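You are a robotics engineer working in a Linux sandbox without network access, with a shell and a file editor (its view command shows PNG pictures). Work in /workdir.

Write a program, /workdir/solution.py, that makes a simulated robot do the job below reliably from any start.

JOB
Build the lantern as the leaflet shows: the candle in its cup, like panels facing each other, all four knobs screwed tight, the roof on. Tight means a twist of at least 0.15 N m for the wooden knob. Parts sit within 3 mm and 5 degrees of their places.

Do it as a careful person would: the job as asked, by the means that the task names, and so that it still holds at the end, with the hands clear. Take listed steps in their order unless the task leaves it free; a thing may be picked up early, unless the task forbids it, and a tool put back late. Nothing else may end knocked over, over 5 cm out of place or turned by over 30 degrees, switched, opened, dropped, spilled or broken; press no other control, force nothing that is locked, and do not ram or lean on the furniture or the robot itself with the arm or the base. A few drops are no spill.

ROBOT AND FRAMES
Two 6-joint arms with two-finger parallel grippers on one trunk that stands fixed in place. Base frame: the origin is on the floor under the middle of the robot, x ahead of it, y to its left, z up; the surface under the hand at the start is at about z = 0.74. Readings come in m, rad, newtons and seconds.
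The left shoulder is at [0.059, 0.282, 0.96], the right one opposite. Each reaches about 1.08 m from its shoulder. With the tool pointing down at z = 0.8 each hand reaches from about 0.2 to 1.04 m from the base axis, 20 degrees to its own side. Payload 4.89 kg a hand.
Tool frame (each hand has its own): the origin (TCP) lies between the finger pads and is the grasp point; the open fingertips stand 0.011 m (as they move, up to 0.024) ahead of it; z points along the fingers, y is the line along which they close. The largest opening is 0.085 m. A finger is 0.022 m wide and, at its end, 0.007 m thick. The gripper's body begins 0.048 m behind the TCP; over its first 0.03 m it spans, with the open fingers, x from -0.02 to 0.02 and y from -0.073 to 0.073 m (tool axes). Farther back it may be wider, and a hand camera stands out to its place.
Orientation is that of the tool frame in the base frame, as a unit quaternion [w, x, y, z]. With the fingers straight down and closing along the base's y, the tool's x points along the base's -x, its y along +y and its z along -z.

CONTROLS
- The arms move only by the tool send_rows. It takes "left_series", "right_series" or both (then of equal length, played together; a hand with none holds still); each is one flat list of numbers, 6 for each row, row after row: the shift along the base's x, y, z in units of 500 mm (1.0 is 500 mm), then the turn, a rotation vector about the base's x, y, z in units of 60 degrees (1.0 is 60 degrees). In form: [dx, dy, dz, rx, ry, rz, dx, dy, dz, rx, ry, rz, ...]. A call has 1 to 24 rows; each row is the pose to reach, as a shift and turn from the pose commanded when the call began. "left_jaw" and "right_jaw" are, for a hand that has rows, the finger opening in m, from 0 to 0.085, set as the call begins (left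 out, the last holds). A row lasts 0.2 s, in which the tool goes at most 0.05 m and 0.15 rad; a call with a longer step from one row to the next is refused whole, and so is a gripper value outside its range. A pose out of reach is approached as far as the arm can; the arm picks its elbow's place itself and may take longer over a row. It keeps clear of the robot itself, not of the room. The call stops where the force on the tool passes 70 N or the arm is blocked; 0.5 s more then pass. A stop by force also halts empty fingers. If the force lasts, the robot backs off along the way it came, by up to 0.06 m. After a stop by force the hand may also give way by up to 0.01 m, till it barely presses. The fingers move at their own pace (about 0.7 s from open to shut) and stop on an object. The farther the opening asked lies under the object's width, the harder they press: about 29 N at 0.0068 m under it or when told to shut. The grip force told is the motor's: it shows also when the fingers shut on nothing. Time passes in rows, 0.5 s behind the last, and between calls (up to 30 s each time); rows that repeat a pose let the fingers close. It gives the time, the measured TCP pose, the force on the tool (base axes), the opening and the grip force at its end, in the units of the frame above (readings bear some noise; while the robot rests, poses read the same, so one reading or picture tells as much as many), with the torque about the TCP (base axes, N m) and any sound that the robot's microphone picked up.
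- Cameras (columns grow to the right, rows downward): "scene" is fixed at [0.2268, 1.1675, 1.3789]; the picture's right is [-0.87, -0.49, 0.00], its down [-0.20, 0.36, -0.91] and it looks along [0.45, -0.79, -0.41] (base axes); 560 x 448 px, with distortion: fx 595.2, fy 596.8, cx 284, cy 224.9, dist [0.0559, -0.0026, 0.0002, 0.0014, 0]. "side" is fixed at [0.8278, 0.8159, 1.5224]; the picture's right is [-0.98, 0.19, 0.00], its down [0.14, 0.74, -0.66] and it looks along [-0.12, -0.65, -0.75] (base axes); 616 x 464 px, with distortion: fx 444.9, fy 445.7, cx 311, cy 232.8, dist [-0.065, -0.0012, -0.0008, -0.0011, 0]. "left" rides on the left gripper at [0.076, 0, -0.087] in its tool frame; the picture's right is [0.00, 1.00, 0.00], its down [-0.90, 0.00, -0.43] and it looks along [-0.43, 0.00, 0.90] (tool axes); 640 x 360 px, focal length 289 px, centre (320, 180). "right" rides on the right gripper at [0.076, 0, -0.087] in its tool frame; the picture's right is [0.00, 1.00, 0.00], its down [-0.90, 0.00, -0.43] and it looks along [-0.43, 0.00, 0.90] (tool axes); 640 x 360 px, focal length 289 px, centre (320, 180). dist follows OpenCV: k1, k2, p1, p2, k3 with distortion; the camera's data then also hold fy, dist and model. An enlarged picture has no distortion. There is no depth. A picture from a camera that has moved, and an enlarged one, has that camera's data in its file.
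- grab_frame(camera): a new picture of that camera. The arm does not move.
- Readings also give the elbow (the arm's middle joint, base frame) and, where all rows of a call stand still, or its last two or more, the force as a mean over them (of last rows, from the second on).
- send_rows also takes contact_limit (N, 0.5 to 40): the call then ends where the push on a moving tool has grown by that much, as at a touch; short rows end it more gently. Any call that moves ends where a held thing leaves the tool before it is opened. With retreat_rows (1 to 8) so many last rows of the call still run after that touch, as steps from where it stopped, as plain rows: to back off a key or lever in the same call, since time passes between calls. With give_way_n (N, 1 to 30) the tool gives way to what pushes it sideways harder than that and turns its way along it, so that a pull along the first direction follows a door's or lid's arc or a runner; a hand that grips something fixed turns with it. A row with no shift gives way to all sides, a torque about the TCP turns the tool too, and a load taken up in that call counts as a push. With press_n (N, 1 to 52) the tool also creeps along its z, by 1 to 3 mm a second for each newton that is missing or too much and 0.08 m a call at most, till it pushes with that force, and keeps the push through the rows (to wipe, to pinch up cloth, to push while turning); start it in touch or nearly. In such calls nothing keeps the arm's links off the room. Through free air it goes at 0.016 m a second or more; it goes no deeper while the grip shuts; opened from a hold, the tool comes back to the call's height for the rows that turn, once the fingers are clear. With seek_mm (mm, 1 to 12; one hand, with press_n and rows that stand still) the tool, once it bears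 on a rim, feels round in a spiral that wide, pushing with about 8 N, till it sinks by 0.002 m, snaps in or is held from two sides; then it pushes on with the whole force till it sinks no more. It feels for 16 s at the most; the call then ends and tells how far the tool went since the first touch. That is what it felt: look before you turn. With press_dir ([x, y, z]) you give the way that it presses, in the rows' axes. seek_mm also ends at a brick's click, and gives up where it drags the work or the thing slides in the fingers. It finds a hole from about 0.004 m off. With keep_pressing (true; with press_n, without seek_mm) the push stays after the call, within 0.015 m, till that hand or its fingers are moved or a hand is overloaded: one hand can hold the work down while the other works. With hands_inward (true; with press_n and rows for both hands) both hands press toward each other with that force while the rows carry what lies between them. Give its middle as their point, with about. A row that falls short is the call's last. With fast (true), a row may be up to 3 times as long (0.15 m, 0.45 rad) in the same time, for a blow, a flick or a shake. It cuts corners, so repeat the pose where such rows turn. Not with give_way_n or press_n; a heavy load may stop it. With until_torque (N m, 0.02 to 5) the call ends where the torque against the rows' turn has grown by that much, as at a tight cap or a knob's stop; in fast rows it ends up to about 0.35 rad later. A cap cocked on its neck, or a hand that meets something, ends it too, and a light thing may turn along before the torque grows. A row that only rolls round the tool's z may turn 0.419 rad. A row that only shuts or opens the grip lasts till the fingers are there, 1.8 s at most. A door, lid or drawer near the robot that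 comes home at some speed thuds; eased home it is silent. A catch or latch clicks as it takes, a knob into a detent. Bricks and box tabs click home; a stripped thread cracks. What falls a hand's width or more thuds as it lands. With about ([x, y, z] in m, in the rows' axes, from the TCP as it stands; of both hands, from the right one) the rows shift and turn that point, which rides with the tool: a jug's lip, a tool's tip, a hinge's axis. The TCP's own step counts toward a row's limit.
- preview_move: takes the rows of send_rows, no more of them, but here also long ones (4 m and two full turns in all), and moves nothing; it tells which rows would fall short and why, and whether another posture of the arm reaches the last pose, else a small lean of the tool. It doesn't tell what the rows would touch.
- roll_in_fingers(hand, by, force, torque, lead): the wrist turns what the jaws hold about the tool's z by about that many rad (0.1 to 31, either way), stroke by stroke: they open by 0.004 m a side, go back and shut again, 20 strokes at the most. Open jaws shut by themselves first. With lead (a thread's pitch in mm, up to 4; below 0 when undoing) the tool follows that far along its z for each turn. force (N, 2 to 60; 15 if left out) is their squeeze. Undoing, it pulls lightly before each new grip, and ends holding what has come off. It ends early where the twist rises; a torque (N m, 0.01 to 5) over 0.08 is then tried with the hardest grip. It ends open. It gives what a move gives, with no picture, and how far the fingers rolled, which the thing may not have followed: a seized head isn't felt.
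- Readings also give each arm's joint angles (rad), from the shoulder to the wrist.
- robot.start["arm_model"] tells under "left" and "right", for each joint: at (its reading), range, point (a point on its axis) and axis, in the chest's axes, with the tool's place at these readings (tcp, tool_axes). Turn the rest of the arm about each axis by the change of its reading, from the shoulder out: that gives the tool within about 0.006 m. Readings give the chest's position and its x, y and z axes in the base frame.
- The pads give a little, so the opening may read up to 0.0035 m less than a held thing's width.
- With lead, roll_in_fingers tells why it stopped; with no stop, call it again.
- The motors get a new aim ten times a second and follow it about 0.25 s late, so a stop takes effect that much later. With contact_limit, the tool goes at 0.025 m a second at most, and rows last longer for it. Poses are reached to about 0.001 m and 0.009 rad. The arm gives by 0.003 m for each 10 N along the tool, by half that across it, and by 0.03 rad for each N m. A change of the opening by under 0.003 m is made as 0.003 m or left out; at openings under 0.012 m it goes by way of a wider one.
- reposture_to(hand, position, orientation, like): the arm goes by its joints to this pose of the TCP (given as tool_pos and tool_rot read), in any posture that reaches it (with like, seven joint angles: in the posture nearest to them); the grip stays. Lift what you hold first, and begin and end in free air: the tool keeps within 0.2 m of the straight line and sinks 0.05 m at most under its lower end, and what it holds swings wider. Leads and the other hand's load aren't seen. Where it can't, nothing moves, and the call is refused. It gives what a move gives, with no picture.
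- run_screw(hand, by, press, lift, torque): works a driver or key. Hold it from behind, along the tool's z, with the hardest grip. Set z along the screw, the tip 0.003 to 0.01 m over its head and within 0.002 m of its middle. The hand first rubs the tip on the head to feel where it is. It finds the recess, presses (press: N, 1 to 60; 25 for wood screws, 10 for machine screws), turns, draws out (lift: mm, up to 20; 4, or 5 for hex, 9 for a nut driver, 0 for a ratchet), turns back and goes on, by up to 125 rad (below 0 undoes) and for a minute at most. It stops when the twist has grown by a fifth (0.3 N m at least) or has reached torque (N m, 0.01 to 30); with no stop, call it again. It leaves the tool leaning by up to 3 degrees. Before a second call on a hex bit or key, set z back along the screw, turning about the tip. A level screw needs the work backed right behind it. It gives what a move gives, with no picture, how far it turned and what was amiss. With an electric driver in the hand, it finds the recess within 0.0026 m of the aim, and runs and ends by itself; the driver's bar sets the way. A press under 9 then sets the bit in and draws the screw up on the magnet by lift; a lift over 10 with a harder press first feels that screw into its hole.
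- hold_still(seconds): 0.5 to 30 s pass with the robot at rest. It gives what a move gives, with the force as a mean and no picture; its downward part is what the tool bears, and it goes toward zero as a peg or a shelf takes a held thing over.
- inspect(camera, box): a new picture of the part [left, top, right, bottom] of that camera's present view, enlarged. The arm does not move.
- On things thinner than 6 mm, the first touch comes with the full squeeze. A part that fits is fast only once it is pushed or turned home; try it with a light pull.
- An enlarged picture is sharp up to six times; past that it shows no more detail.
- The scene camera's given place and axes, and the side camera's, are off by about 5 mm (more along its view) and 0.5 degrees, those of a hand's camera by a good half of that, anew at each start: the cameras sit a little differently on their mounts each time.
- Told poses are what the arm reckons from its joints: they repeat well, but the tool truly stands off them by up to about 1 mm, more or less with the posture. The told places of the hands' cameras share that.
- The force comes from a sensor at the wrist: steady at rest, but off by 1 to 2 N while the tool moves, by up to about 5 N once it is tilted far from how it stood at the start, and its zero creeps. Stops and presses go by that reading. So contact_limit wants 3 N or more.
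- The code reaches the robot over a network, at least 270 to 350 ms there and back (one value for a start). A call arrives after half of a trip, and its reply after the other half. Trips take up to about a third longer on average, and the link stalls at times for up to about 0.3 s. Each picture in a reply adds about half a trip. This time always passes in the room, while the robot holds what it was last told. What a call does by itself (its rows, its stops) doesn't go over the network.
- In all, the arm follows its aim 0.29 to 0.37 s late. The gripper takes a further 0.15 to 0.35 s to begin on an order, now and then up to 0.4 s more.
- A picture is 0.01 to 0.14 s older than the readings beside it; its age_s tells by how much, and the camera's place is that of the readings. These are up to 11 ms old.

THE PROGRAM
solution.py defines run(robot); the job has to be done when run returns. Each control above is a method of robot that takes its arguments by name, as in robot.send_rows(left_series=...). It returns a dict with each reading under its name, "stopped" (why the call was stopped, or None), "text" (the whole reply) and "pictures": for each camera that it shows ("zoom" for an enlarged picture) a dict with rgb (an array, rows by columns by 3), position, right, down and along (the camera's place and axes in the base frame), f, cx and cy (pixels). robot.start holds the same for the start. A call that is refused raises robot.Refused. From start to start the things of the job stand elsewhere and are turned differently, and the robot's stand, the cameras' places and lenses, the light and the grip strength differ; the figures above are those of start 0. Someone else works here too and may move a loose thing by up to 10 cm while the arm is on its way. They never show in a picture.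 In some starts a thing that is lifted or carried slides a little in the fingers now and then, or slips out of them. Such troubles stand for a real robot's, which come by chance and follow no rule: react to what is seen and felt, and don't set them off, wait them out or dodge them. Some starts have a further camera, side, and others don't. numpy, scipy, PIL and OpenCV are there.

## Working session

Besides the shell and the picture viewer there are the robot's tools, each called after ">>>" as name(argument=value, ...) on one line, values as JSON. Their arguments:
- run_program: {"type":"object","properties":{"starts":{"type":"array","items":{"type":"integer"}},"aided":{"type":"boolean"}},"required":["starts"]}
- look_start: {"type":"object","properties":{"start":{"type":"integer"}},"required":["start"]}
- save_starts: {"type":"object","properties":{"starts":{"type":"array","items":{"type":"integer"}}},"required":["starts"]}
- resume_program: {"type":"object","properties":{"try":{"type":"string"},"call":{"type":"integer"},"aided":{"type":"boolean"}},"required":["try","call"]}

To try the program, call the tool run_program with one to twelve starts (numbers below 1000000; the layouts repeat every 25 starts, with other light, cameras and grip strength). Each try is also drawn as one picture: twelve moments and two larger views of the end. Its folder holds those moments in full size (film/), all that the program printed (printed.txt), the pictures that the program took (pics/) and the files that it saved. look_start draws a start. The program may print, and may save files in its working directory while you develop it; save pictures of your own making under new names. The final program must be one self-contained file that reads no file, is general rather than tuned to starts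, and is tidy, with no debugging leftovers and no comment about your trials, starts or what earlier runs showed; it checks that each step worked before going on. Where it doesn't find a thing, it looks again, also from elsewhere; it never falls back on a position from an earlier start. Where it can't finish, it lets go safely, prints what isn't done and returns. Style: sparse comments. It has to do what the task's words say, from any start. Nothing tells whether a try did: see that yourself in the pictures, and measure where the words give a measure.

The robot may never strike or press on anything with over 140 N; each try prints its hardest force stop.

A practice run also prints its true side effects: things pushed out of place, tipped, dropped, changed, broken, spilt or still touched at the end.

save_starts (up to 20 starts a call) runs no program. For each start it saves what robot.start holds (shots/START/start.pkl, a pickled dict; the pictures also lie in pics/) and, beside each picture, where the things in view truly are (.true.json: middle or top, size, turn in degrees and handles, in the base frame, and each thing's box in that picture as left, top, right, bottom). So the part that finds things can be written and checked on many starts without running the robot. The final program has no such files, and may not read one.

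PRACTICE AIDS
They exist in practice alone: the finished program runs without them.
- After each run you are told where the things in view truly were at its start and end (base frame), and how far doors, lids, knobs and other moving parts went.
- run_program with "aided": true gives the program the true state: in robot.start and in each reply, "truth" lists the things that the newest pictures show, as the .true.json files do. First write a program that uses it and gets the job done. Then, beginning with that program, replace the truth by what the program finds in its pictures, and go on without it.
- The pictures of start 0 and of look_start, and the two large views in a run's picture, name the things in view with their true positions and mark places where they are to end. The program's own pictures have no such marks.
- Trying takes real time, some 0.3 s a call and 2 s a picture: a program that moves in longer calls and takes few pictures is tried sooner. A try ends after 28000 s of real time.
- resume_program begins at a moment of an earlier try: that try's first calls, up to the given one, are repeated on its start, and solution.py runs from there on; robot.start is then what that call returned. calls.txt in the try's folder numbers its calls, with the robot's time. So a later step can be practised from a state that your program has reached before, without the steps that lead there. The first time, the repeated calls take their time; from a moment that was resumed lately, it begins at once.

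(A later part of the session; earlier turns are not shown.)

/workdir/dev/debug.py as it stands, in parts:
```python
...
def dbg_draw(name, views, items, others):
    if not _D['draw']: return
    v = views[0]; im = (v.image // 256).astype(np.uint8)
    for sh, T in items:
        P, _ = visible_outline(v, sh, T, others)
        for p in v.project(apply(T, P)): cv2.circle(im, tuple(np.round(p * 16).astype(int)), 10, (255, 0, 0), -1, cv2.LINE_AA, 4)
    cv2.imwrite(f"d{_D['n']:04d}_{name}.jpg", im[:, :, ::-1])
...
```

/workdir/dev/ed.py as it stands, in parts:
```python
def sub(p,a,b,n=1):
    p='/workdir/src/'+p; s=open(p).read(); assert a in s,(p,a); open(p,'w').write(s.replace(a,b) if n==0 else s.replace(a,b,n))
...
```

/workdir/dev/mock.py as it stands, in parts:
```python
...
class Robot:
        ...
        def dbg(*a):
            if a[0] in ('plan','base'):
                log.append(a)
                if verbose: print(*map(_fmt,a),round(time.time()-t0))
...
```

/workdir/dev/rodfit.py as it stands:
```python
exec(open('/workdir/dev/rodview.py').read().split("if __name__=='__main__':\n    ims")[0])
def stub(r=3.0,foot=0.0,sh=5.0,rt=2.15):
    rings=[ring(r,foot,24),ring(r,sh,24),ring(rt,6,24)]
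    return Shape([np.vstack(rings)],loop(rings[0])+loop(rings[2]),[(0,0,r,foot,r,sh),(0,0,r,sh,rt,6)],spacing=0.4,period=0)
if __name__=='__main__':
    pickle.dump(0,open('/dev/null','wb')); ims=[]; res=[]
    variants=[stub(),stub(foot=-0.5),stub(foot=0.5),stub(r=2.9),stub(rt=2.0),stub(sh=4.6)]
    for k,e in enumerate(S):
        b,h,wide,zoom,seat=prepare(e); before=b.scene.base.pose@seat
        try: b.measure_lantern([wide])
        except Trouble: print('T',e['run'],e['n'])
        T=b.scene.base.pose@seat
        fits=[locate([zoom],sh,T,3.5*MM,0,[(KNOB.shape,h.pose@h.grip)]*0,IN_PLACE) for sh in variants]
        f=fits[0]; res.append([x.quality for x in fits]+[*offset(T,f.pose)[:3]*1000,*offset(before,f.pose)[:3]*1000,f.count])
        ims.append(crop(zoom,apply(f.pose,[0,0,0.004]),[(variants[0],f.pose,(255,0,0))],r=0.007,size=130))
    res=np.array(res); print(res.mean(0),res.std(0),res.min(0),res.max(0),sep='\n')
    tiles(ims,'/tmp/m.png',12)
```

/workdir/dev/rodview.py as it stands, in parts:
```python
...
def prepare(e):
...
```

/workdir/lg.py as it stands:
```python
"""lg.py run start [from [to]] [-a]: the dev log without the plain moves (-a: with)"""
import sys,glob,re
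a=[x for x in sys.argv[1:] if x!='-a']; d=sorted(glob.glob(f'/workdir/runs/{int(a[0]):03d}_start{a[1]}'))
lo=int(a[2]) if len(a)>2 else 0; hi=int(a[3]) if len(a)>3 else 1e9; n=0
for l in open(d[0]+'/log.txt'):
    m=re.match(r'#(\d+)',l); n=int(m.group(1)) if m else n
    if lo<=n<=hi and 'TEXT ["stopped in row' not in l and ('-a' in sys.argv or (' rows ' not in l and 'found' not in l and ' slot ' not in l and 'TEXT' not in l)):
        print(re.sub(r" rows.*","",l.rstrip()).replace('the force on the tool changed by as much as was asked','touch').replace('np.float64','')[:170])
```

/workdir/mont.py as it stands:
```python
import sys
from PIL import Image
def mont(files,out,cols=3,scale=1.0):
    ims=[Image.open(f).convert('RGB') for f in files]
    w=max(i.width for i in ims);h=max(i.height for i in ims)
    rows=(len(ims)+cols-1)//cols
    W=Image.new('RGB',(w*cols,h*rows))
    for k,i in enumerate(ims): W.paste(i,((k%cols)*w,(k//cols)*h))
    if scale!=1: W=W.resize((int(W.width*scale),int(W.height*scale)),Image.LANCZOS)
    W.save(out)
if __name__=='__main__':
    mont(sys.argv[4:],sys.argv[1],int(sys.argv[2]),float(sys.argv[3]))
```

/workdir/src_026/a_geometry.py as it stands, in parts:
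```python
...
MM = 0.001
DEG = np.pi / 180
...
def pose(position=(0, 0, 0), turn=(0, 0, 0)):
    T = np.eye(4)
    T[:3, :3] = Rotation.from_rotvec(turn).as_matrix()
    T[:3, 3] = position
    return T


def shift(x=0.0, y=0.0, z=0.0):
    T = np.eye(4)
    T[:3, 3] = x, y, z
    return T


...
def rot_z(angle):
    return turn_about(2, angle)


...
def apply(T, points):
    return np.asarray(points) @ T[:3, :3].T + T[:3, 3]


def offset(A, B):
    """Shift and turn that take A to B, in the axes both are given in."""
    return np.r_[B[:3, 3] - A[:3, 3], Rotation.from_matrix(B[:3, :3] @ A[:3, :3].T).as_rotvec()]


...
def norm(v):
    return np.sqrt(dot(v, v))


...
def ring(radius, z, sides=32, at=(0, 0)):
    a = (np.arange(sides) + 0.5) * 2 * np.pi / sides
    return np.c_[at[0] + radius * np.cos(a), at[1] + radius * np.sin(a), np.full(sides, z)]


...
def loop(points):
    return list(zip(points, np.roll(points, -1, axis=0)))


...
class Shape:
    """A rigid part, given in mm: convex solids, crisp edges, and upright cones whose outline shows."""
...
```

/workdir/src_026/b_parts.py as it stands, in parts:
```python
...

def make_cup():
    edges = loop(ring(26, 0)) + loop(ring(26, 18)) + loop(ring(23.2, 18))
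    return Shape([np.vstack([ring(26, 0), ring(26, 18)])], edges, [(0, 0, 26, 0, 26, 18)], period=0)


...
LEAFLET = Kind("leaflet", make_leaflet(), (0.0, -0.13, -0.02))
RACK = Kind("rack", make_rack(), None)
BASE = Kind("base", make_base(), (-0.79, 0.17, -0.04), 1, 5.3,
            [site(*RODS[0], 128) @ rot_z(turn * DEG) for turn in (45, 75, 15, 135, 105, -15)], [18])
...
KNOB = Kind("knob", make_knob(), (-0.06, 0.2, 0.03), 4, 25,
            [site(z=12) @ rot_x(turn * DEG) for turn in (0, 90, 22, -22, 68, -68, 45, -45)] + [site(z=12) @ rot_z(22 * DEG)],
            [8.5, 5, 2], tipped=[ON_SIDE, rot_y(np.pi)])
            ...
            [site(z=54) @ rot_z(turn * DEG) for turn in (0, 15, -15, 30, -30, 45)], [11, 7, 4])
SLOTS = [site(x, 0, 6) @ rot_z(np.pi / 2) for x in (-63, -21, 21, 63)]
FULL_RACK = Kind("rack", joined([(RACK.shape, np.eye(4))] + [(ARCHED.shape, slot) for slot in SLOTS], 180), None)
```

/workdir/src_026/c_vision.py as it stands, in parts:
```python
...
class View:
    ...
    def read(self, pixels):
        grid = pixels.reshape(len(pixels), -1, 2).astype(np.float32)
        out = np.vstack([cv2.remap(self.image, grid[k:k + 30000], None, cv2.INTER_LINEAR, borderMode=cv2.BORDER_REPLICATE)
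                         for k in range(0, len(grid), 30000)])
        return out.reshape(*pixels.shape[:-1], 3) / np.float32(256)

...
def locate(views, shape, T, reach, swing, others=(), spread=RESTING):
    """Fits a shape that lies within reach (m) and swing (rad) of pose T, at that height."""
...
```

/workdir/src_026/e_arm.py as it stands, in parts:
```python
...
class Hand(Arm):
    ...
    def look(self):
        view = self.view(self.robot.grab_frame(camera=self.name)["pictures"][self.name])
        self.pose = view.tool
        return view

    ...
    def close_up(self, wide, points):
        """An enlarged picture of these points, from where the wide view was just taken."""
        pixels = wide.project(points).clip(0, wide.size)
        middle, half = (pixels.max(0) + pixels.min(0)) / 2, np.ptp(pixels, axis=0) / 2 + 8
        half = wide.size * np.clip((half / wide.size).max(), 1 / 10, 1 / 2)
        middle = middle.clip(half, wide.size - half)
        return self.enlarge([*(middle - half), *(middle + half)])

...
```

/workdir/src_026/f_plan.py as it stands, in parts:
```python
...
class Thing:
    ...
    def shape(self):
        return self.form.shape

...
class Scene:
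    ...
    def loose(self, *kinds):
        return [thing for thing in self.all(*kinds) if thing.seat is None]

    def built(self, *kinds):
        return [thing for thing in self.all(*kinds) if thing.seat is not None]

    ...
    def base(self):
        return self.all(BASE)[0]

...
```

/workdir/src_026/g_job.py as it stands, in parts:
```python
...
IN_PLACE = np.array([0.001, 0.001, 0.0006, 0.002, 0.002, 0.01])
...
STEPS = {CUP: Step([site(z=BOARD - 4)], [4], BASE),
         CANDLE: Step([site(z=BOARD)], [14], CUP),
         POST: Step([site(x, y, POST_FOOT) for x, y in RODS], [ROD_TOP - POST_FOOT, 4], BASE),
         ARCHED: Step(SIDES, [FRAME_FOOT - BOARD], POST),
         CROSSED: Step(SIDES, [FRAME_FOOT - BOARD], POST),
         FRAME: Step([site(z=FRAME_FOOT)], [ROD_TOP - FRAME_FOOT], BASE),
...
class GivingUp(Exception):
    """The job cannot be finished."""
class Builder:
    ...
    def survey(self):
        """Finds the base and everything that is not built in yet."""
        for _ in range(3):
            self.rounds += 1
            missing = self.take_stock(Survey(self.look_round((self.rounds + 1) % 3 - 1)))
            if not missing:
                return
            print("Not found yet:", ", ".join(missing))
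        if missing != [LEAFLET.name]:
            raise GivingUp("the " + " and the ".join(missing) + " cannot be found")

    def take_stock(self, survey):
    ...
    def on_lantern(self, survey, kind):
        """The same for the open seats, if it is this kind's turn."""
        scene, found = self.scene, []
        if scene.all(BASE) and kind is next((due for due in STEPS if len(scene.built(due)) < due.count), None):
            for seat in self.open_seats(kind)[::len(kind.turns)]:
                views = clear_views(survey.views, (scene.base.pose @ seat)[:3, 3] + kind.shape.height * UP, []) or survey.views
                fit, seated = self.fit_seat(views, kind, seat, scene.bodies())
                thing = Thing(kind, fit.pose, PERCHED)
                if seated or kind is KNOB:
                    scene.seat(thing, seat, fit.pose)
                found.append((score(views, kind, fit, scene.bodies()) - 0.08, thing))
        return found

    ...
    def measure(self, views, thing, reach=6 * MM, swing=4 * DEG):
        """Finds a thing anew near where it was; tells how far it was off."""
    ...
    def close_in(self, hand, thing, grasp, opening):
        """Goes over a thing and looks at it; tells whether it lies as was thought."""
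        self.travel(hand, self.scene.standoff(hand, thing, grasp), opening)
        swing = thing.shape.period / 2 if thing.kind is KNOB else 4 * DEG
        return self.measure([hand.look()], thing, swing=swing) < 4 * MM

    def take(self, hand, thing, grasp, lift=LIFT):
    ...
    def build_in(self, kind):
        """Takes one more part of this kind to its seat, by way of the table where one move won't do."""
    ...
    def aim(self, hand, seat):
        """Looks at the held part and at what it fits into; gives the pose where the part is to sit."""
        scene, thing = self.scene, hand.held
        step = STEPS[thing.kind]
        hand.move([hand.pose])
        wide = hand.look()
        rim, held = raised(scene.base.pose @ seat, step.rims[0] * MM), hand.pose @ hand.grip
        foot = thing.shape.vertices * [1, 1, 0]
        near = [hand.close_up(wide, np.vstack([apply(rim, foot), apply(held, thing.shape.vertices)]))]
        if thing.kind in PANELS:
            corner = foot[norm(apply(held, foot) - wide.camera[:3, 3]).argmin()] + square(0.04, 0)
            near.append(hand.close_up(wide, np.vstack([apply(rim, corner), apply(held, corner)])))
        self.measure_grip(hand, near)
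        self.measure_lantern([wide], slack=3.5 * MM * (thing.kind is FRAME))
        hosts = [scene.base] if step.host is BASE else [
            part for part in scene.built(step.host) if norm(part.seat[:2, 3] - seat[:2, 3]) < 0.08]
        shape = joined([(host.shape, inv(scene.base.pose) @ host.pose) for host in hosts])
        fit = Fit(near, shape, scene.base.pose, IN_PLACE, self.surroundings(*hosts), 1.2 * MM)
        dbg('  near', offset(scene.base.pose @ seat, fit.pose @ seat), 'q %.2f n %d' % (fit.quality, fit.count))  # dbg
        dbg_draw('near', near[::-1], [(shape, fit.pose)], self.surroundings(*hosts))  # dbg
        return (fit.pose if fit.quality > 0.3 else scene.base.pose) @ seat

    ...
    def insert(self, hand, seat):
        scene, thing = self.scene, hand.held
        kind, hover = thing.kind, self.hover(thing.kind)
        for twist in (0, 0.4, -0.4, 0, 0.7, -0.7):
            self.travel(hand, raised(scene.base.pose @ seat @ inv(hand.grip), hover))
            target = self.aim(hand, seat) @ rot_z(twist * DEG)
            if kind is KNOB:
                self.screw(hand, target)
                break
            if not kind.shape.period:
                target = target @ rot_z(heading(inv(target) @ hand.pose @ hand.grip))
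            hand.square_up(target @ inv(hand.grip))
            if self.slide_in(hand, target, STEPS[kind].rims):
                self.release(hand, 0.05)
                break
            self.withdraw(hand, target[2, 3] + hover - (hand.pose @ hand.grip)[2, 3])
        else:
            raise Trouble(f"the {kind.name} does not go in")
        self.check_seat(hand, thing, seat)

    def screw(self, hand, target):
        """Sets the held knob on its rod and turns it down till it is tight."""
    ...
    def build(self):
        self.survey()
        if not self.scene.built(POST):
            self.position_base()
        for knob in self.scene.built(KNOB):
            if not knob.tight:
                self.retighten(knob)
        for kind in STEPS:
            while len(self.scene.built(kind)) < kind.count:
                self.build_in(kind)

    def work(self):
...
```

View /tmp/m.png

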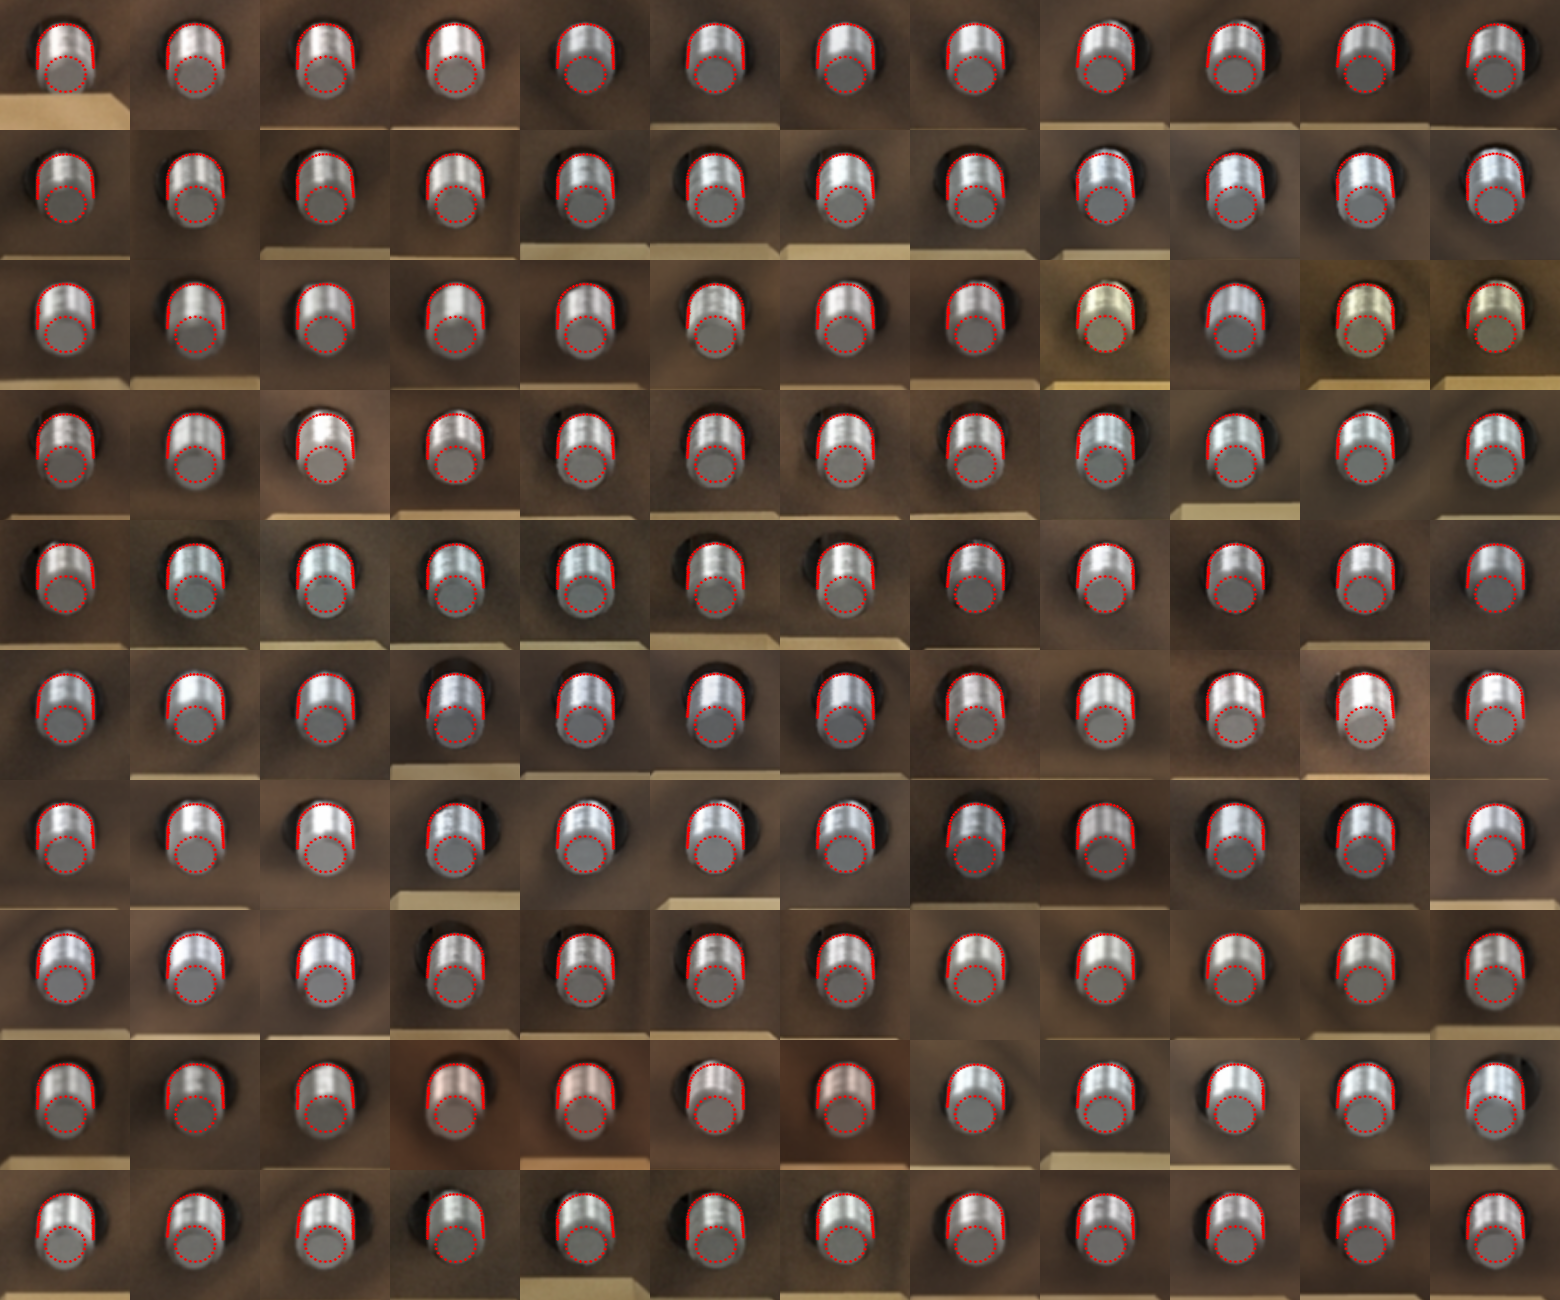

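```bash
cd /workdir; python3 - <<'EOF'
s=open('dev/rodfit.py').read()
s=s.replace("def stub(r=3.0,foot=0.0,sh=5.0,rt=2.15):","def stub(r=3.0,foot=0.0,sh=5.0,rt=2.15,ft=0):")
s=s.replace("loop(rings[0])+loop(rings[2])","loop(rings[0])*ft+loop(rings[2])")
s=s.replace("variants=[stub(),stub(foot=-0.5),stub(foot=0.5),stub(r=2.9),stub(rt=2.0),stub(sh=4.6)]","variants=[stub(),stub(r=3.05),stub(r=3.1),stub(rt=2.3),stub(rt=2.0),stub(sh=4.6),stub(foot=-1,ft=1),stub(foot=-1.5,ft=1)]")
open('dev/rodfit.py','w').write(s)
EOF
python3 dev/rodfit.py
```

```text
[ 0.59  0.67  0.68  0.58  0.74  0.58  0.61  0.63  0.38  0.1   0.08  0.19  0.03  0.01 48.  ]
[0.06 0.05 0.04 0.07 0.09 0.06 0.06 0.07 0.78 0.63 0.05 0.66 0.71 0.68 0.  ]
[ 0.46  0.51  0.56  0.37  0.47  0.45  0.47  0.46 -1.04 -1.65 -0.06 -2.11 -3.08 -1.89 48.  ]
[ 0.71  0.75  0.76  0.69  0.91  0.7   0.74  0.77  2.99  2.26  0.18  2.26  1.87  1.48 48.  ]
```

View /tmp/m.png

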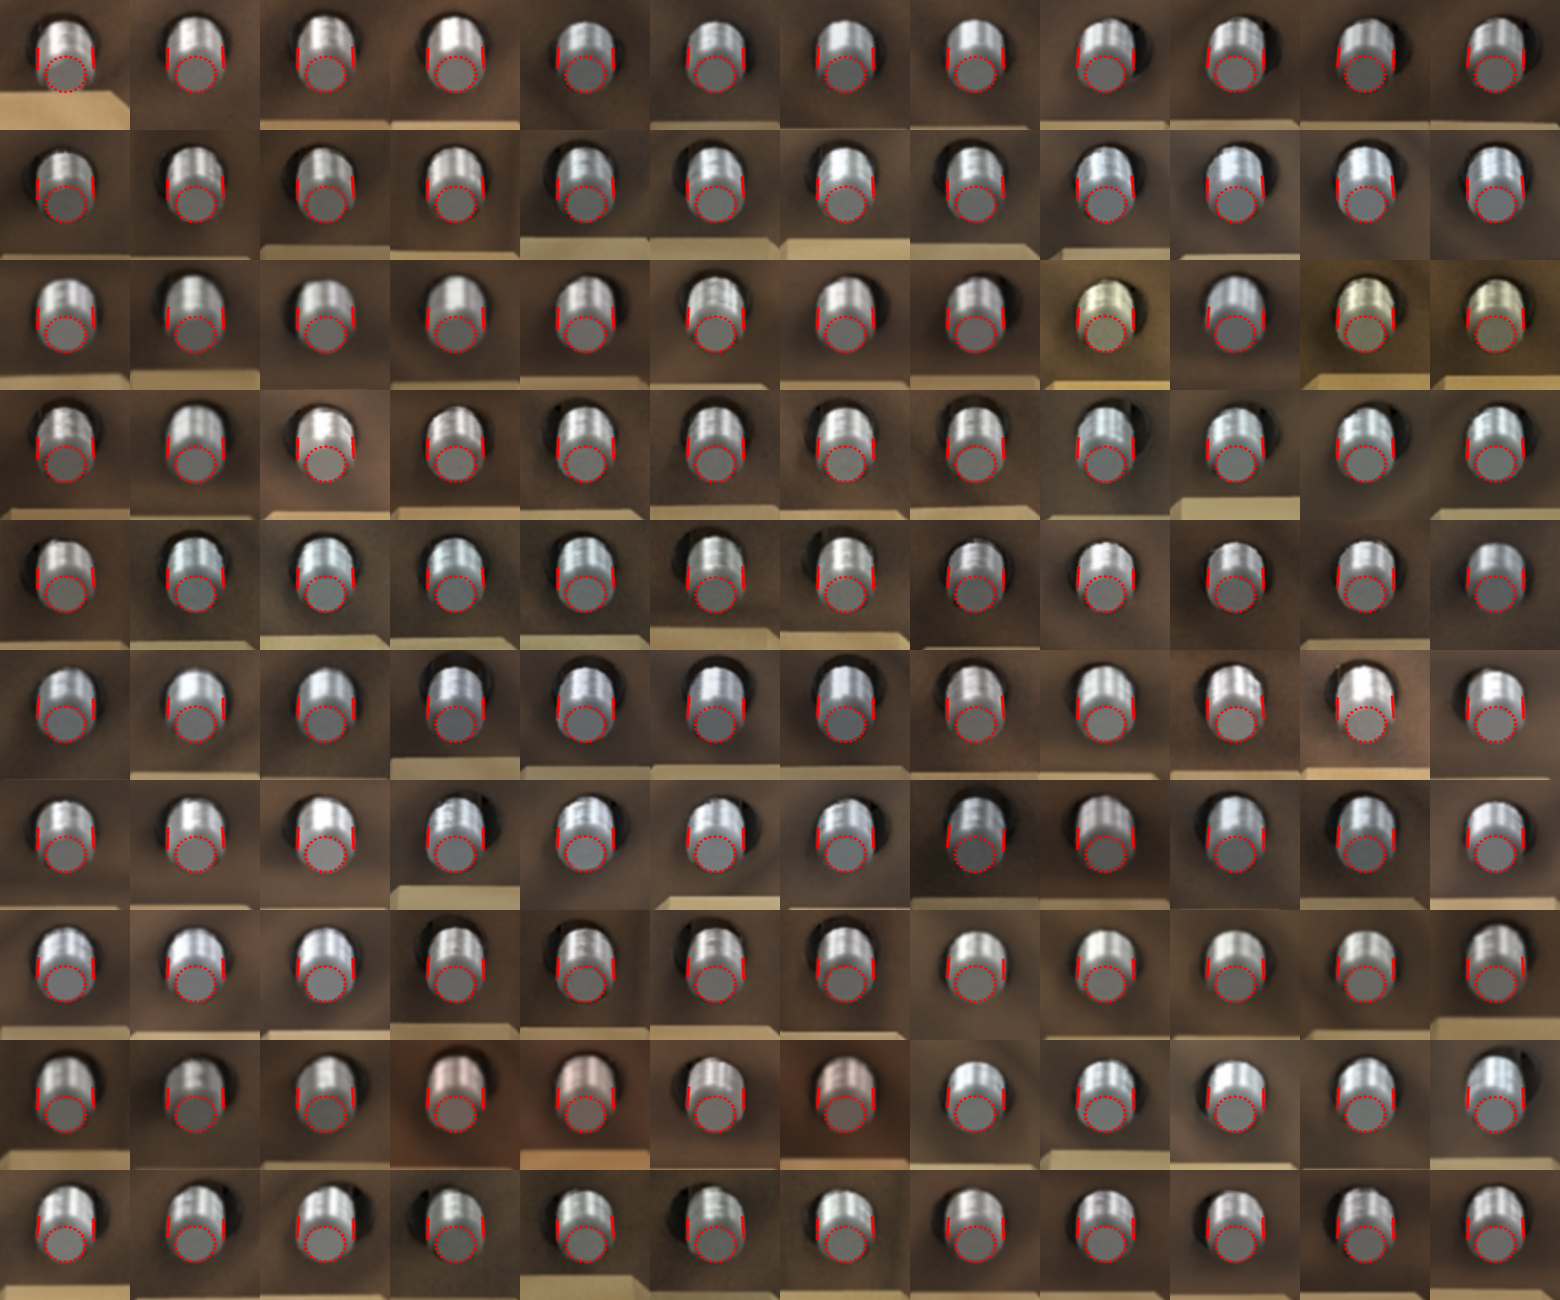

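```bash
cd /workdir; ls runs/027_start63 | grep measure | tail -6; python3 mont.py /tmp/m.png 3 0.85 $(ls runs/027_start63/*measure.jpg | tail -6); grep -E "found knob" runs/027_start63/log.txt | tail -20
```

```text
d0483_measure.jpg
d0522_measure.jpg
d0524_measure.jpg
d0565_measure.jpg
d0569_measure.jpg
d0571_measure.jpg
#562   found knob (759.0 647.9 740.2|23.6 t0.0) standing 0.11
#562   found knob (634.2 692.6 740.2|23.4 t0.0) on_lantern 0.14
#562   found knob (590.5 646.8 740.2|-2.0 t0.0) on_lantern 0.12
#562   found knob (645.7 647.9 740.0|25.3 t0.0) on_lantern 0.12
#562   found knob (776.0 608.4 739.3|-1.0 t0.0) on_lantern 0.12
#562   found knob (658.4 699.4 740.1|26.8 t0.0) on_lantern 0.11
#562   found knob (759.0 647.9 740.2|23.6 t0.0) on_lantern 0.11
#562   found knob (745.5 626.0 752.6|8.5 t90.0) toppled 0.16
#562   found knob (618.3 693.4 752.3|84.2 t90.0) toppled 0.15
#562   found knob (578.2 648.0 752.6|171.4 t90.0) toppled 0.15
#562   found knob (634.2 692.6 740.2|23.4 t0.0) toppled 0.14
#562   found knob (647.3 703.3 752.5|107.8 t90.0) toppled 0.13
#562   found knob (610.8 694.3 752.6|74.8 t90.0) toppled 0.13
#562   found knob (590.5 646.8 740.2|-2.0 t0.0) toppled 0.12
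#562   found knob (578.1 642.5 752.3|-172.3 t90.0) toppled 0.12
#562   found knob (645.7 647.9 740.0|25.3 t0.0) toppled 0.12
#562   found knob (776.0 608.4 739.3|-1.0 t0.0) toppled 0.12
#562   found knob (658.4 699.4 740.1|26.8 t0.0) toppled 0.11
#562   found knob (759.0 647.9 740.2|23.6 t0.0) toppled 0.11
#562   found knob (634.6 43.3 896.5|176.4 t80.2) perched 0.36
```

View /tmp/m.png

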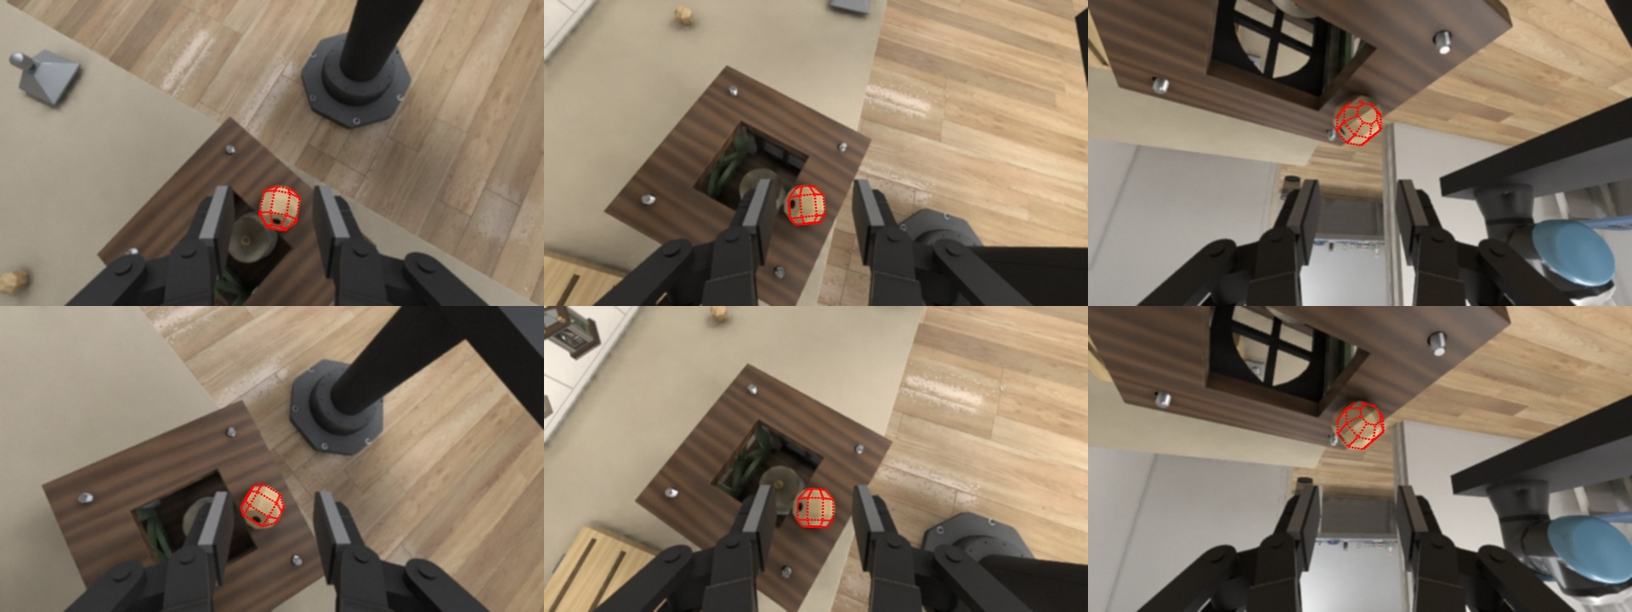

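```bash
cd /workdir; python3 lg.py 027 54 | grep -A25 INJECT | cut -c1-170 | tail -60; echo; python3 lg.py 027 64 | grep -A25 INJECT | cut -c1-170 | tail -40; cat runs/027_start64/printed.txt; cat exp/inj2.py; ls runs/027_start54 | grep -v "^d0\|state"
```

```text
#279 INJECT crossed panel (657.2 172.3 910.7|-149.6 t0.3)
#281 SETBACK the crossed panel slipped out of the fingers
#318   lantern (673.0 115.6 740.4|40.0 t0.2) <-0.70 0.39 -0.66|0.11 0.08 -0.15> q 0.62 n 10267
#318   check crossed panel <1.78 0.70 0.34|0.29 -0.14 0.85> q 0.24 0.25 n 144
#318   check crossed panel <-1.93 -2.81 16.34|0.18 -0.10 0.81> q 0.28 0.28 n 288
#318 ===== crossed panel cpu 151 rss 338
#318 SETBACK no way is clear to move the crossed panel
#356   lantern (673.4 115.4 740.7|40.0 t0.1) <0.43 -0.16 0.25|0.06 -0.09 0.01> q 0.59 n 8412
#356   check crossed panel <-1.52 -2.16 -1.36|0.03 0.07 -0.88> q 0.24 0.22 n 99
#356   check crossed panel <2.43 2.52 -0.07|-0.09 0.08 -0.32> q 0.31 0.30 n 86
#356 ===== crossed panel cpu 204 rss 338
#356 SETBACK no way is clear to move the crossed panel
#394   lantern (673.2 115.4 740.7|39.9 t0.2) <-0.22 -0.09 -0.00|-0.06 0.09 -0.03> q 0.60 n 9811
#394   check crossed panel <1.68 1.44 0.00|0.00 0.04 0.85> q 0.21 0.20 n 132
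#394   check crossed panel <-2.06 -2.72 -1.09|0.08 0.03 0.46> q 0.28 0.30 n 114
#432   lantern (673.2 115.1 740.3|39.9 t0.1) <-0.05 -0.30 -0.33|-0.07 -0.01 0.01> q 0.63 n 10100
#432   check crossed panel <1.11 0.28 14.06|0.10 -0.14 0.62> q 0.25 0.25 n 274
#432   check crossed panel <-2.38 -2.38 16.64|0.02 -0.06 0.02> q 0.29 0.29 n 288
#470   lantern (673.4 115.6 740.7|40.0 t0.2) <0.28 0.50 0.33|0.14 -0.09 0.06> q 0.60 n 8399
#470   check crossed panel <-2.73 -2.27 0.75|-0.24 0.22 0.19> q 0.34 0.23 n 129
#470   check crossed panel <1.89 -1.73 13.46|0.16 0.01 -0.56> q 0.30 0.30 n 166
#470 ===== crossed panel cpu 365 rss 338
#470 SETBACK no way is clear to move the crossed panel

#218 INJECT post (818.2 -77.4 919.6|-9.7 t0.2)
#220 SETBACK the post slipped out of the fingers
#257   lantern (725.1 -1.5 740.5|78.1 t0.1) <1.37 1.16 -0.87|-0.03 -0.08 0.39> q 0.55 n 8380
#257 ===== post cpu 78 rss 337
#257 plan post right (804.7 -78.8 843.6|168.9 t0.1) -> (766.8 -65.5 866.7|168.1 t0.1) 0.06
#259   measure post (806.5 -78.4 740.1|79.3 t0.1) <1.78 0.42 0.58|-0.06 0.02 0.43> q 0.75 n 310
#261   width 0.024
#266   grip post <1.35 0.36 -2.30|-0.28 -0.00 0.27> q 0.61 0.61 n 340
#266   lantern (725.7 -2.3 742.5|77.9 t0.1) <0.67 -0.79 1.97|0.03 -0.05 -0.19> q 0.64 n 1036
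#266   near <-0.32 0.17 0.22|-0.04 -0.04 -0.17> q 0.56 n 118
#269   over <-0.09 0.27 130.70|0.27 -0.08 0.14>
#270   probe [0. 0. 0.] below rim 10.9 ok
#271   over <-0.49 0.37 7.40|0.27 -0.08 0.14>
#272   probe [0. 0. 0.] below rim 4.3 ok
#276   lantern (725.7 -2.4 742.5|77.8 t0.1) <-0.07 -0.15 0.02|0.04 -0.01 -0.16> q 0.68 n 1111
#276   check post <-0.31 0.10 -0.44|-0.01 0.07 0.39> q 0.68 0.56 n 326
#276 ===== arched panel cpu 80 rss 337
#276 plan arched panel left (812.0 163.6 853.8|89.8 t0.0) -> (736.9 50.3 877.0|167.8 t0.1) 0.04
#279   measure arched panel (811.9 163.2 745.0|89.7 t0.1) <-0.22 -0.48 -0.38|0.01 -0.00 -0.09> q 0.70 n 64
#281   width 0.006
#289   grip arched panel <0.91 0.08 -1.89|-0.07 -0.21 -0.02> q 0.62 0.61 n 92
#289   lantern (724.3 -1.8 741.0|77.5 t0.1) <-1.38 0.65 -1.50|0.11 0.10 -0.23> q 0.62 n 1378
#289   near <-0.45 0.06 -0.06|-0.03 -0.01 -0.15> q 0.82 n 143
#292   over <0.86 0.07 108.89|0.13 -0.23 -0.23>
#293   probe [0. 0. 0.] below rim 11.2 ok
#295   lowered <0.07 0.45 -0.11|0.11 -0.34 -0.23>
--
#374 INJECT top frame (744.7 -104.9 916.3|-6.7 t0.2)
#376 SETBACK the top frame slipped out of the fingers
#414   lantern (725.1 -2.1 741.1|78.0 t0.1) <-0.88 -0.04 -1.68|-0.20 0.23 0.14> q 0.49 n 7554
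#414   check top frame <-2.66 -1.37 0.62|0.05 -0.33 -0.44> q 0.16 0.17 n 1059
#452   lantern (725.0 -1.6 740.8|78.2 t0.1) <-0.14 0.51 -0.29|0.06 -0.02 0.15> q 0.43 n 8644
#452   check top frame <1.83 -1.39 -0.08|0.25 -0.16 -0.13> q 0.18 0.18 n 1282
#490   lantern (725.4 -1.5 741.0|78.0 t0.1) <0.46 0.06 0.17|0.03 -0.05 -0.21> q 0.52 n 10185
#490   check top frame <2.05 1.07 14.98|-0.33 0.16 -0.27> q 0.17 0.17 n 1372
Setback: the cup is not where it was
Setback: the post slipped out of the fingers
Setback: the top frame slipped out of the fingers
Not found yet: knob
Not found yet: knob
Not found yet: knob
Giving up: the knob cannot be found
Not done - top frame: not built in (1); knob: not built in (4); roof: not built in (1)
INJECT = {
 52: [('top frame', 1, -0.04, 0, 0), ('roof', 1, -0.03, 0, 0)],
 53: [('arched panel', 2, -0.03, 0, 0), ('knob', 3, -0.01, 0, 0)],
 54: [('crossed panel', 1, -0.02, 0, 0), ('knob', 1, 0.5, 50, 90)],
 58: [('top frame', 1, -0.015, 0, 0), ('knob', 2, -0.02, 0, 0)],
 59: [('post', 3, -0.015, 0, 0), ('roof', 1, 0.4, 20, 0)],
 60: [('arched panel', 1, 0.5, 0, 0), ('roof', 1, -0.015, 0, 0)],
 63: [('cup', 1, -0.015, 0, 0), ('candle', 1, 0.4, 0, 0)],
 64: [('post', 4, -0.05, 0, 0), ('top frame', 1, -0.09, 0, 0)],
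 65: [('crossed panel', 2, -0.06, 0, 0), ('roof', 1, -0.06, 0, 0)],
}
calls.txt
film
film.png
log.txt
pics
printed.txt
solution.py
```

```bash
cd /workdir; cat > dev/rodfit2.py <<'EOF'
exec(open('/workdir/dev/rodfit.py').read().split("if __name__=='__main__':\n    pickle")[0])
res=[]; sh=stub(r=3.07,rt=2.0)
for k,e in enumerate(S):
    b,h,wide,zoom,seat=prepare(e); T=b.scene.base.pose@seat
    f=locate([zoom],sh,T,4*MM,0,[],IN_PLACE)
    shifted=[locate([zoom],sh,shift(*d)@f.pose,4*MM,0,[],IN_PLACE) for d in ring(3.5*MM,0,6)]
    away=[locate([zoom],sh,shift(*d)@f.pose,4*MM,0,[],IN_PLACE) for d in ring(7*MM,0,6)]
    bad=[x.quality for x in away if norm(x.pose[:2,3]-f.pose[:2,3])>1.2*MM]
    res.append([f.quality,max(norm(x.pose[:2,3]-f.pose[:2,3]) for x in shifted)*1000,max(bad+[0]),f.count])
res=np.array(res); print(res.mean(0),res.std(0),res.min(0),res.max(0),sep='\n'); print(np.sort(res[:,0])[:10],np.sort(res[:,2])[-10:])
EOF
python3 dev/rodfit2.py
```

```text
[ 0.85  0.04  0.47 48.  ]
[0.06 0.02 0.06 0.  ]
[ 0.69  0.    0.3  48.  ]
[ 0.95  0.08  0.59 48.  ]
[0.69 0.71 0.71 0.73 0.73 0.73 0.73 0.74 0.74 0.76] [0.56 0.56 0.56 0.57 0.57 0.57 0.57 0.58 0.58 0.59]
```

```bash
cd /workdir; python3 - <<'EOF'
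exec(open('dev/ed.py').read())
sub('src/b_parts.py','''def make_cup():''','''def make_stub():
    """The end of a rod where it stands out of the top frame."""
    tip = ring(2, 6, 24)
    return Shape([np.vstack([ring(3.07, 0, 24), ring(3.07, 5, 24), tip])], loop(tip),
                 [(0, 0, 3.07, 0, 3.07, 5), (0, 0, 3.07, 5, 2, 6)], spacing=0.4, period=0)


def make_cup():''')
sub('src/b_parts.py','''SLOTS = [''','''STUB = make_stub()
SLOTS = [''')
g='src/g_job.py'
sub(g,'''        """Looks at the held part and at what it fits into; gives the pose where the part is to sit."""''',
'''        """Looks at the held part and at what it fits into; gives the pose where the part is to sit, or None."""''')
sub(g,'''        hosts = [scene.base] if step.host is BASE else [
''','''        if thing.kind is KNOB:
            expected = scene.base.pose @ seat
            fit = locate(near, STUB, expected, 4 * MM, 0, [(thing.shape, hand.pose @ hand.grip)], IN_PLACE)
            dbg('  near', offset(expected, fit.pose), 'q %.2f n %d' % (fit.quality, fit.count))  # dbg
            dbg_draw('near', near, [(STUB, fit.pose)], [])  # dbg
            least = 0.5 if norm(offset(expected, fit.pose)[:2]) < 1.5 * MM else 0.62
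            return fit.pose if fit.quality > least and fit.count > 40 else None
        hosts = [scene.base] if step.host is BASE else [
''')
sub(g,'''            target = self.aim(hand, seat) @ rot_z(twist * DEG)
            if kind is KNOB:
                self.screw(hand, target)
                break
''','''            target = self.aim(hand, seat)
            if target is None:
                hover += 4 * MM
                continue
            if kind is KNOB:
                self.screw(hand, target)
                break
            target = target @ rot_z(twist * DEG)
''')
sub(g,'''        swing = thing.shape.period / 2 if thing.kind is KNOB else 4 * DEG
        return self.measure([hand.look()], thing, swing=swing) < 4 * MM
''','''        view, swing = hand.look(), 4 * DEG
        if thing.kind is KNOB:
            view, swing = hand.close_up(view, apply(thing.pose, thing.shape.vertices)), thing.shape.period / 2
        return self.measure([view], thing, swing=swing) < 4 * MM
''')
sub(g,'''        if missing != [LEAFLET.name]:
            raise GivingUp("the " + " and the ".join(missing) + " cannot be found")
''','''        for kind in (BASE, RACK, self.due()):
            if kind and not self.scene.loose(kind):
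                raise GivingUp(f"the {kind.name} cannot be found")

    def due(self):
        return next((kind for kind in STEPS if len(self.scene.built(kind)) < kind.count), None)
''')
sub(g,'''kind is next((due for due in STEPS if len(scene.built(due)) < due.count), None):''','''kind is self.due():''')
sub(g,'''        for kind in STEPS:
            while len(self.scene.built(kind)) < kind.count:
                self.build_in(kind)
''','''        while self.due():
            self.build_in(self.due())
''')
EOF
cat exp/tipping.py; cat dev/mock.py | head -60
```

```text
def _tip(b, t, rest):
    dice = np.random.default_rng(int(re.search(r'start(\d+)', os.getcwd())[1]) + int(t.pose[0, 3] * 1e4))
    def planner():
        for a in dice.permutation(12) * 30:
            p = b.plan_aside(t, rests=rot_z(a * DEG) @ rest @ t.form.turns)
            if p: return p
    plan = b.carry(t, planner); b.set_down(plan.hand, plan.target); dbg('TIPPED', t.kind.name, t.pose)
def _build(b):
    b.survey()
    near = lambda kind: sorted(b.scene.loose(kind), key=lambda t: min(norm(t.pose[:2, 3] - h.shoulder[:2]) for h in b.hands))
    if not _D.get('tipped'):
        _D['tipped'] = True
        A, B = near(KNOB)[:2]
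        for t, k in ((A, 0), (A, 1), (B, 0), (near(CANDLE)[0], 0)):
            try: _tip(b, t, t.form.tipped[k][0])
            except Trouble as e: dbg('TIP FAILED', e); b.recover()
        raise Trouble('tipped')
    for t in sorted(near(KNOB)[:3] + near(CANDLE), key=lambda t: not t.fallen):
        dbg_state(b)
        for k in range(4):
            plan = b.carry(t, lambda: b.plan_righting(t) if t.fallen else b.plan_aside(t))
            was = t.fallen
            b.set_down(plan.hand, plan.target); dbg('SET', t.kind.name, t.pose, t.fallen)
            if not was: break
Builder.build = _build
"""kinematic mock: plans the whole job on the saved layouts"""
exec(open('/workdir/dev/common.py').read()); exec(open('/workdir/dev/debug.py').read()); _D['draw']=False
NAMES={'lantern base':BASE,'top frame':FRAME,'lantern roof':ROOF,'candle cup':CUP,'corner post':POST,'flameless candle':CANDLE,'wooden knob':KNOB,'arched panel':ARCHED,'crossed panel':CROSSED}
class Robot:
    Refused=KeyError
    def __init__(s,st): s.start=st
def follow(self,poses,jaw=None,**o):
    for T in poses:
        d=offset(self.pose,T); assert norm(d[:3])<0.05 and norm(d[3:])<0.15,d
        assert self.joints(T)[2]>2*DEG,('reach',_fmt(T))
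        self.pose=T; _D['rows']=_D.get('rows',0)+1
    if jaw is not None: self.opening=max(jaw,_D['w'] if jaw==0 else 0)
    return True
Hand.follow=follow; Hand.look=lambda s:None
Builder.measure=lambda s,v,t,*a,**k:(_D.update(w=t.kind.width),0)[1]
Builder.measure_grip=Builder.measure_lantern=lambda *a:None
Builder.aim=lambda s,h,seat:s.scene.base.pose@seat
Builder.check_seat=lambda s,h,t,seat:(setattr(t,'seat',seat),s.scene.put(s.scene.base,s.scene.base.pose))
Builder.survey=lambda s:None
def screw(s,h,target):
    t,h.held=h.held,None; t.tight=True; h.move(line(h.pose,raised(h.pose,0.03)))
Builder.screw=screw
def layout(s):
    th={}
    for f in sorted(glob.glob(f'/workdir/shots/{s}/pics/*.true.json')):
        for t in json.load(open(f))['things']: th[(t['name'],tuple(t['centre']))]=t
    b=Builder(Robot(pickle.load(open(f'/workdir/shots/{s}/start.pkl','rb'))))
    for t in th.values(): b.scene.things.append(Thing(NAMES[t['name']],at(*t['centre'][:2],t['yaw'],t['foot_top_z'][0])))
    P=np.array([t.pose[:3,3] for t in b.scene.all(ARCHED,CROSSED)]); x,y=P[:,0].min()+0.063,P[0,1]
    b.scene.things+=[Thing(RACK,at(x,y,0)),Thing(LEAFLET,at(x+0.31,y-0.2,0))]
    b.scene.corners=np.array([x-0.228,y-0.815]),np.array([x+0.47,y+0.385])
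    return b
if __name__=='__main__':
    verbose='-v' in sys.argv
    for s in [int(a) for a in sys.argv[1:] if a!='-v']:
        b=layout(s); KNOB.count=len(b.scene.all(KNOB)); log=[]; _D['rows']=0
        def dbg(*a):
            if a[0] in ('plan','base'):
                log.append(a)
                if verbose: print(*map(_fmt,a),round(time.time()-t0))
        t0=time.time(); res='ok'
        try: b.build()
        except (Trouble,AssertionError) as e:
            res='FAIL '+str(e)
            if verbose: traceback.print_exc()
        pl=[a for a in log if a[0]=='plan']; bs=[a for a in log if a[0]=='base']; B=b.scene.base.pose
        print(s,res,'cpu',round(time.time()-t0),'rows',_D['rows'],'base',_fmt(B),'str %.1f'%b.scene.stretch(b.hands,np.array([[*B[:2,3],heading(B)]]))[0],'pulls',sum(not b[-1] for b in bs),'blk',[b[-1][0] for b in bs if b[-1]],'staged',[a[1] for a in pl if a[5][2,3]<0.865 and a[1] not in('cup','candle','post') or a[5][2,3]<0.775],'maxcost',max([a[-1] for a in pl]+[0]),flush=True)Traceback (most recent call last):
  File "<stdin>", line 2, in <module>
  File "<string>", line 2, in sub
FileNotFoundError: [Errno 2] No such file or directory: '/workdir/src/src/b_parts.py'
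```

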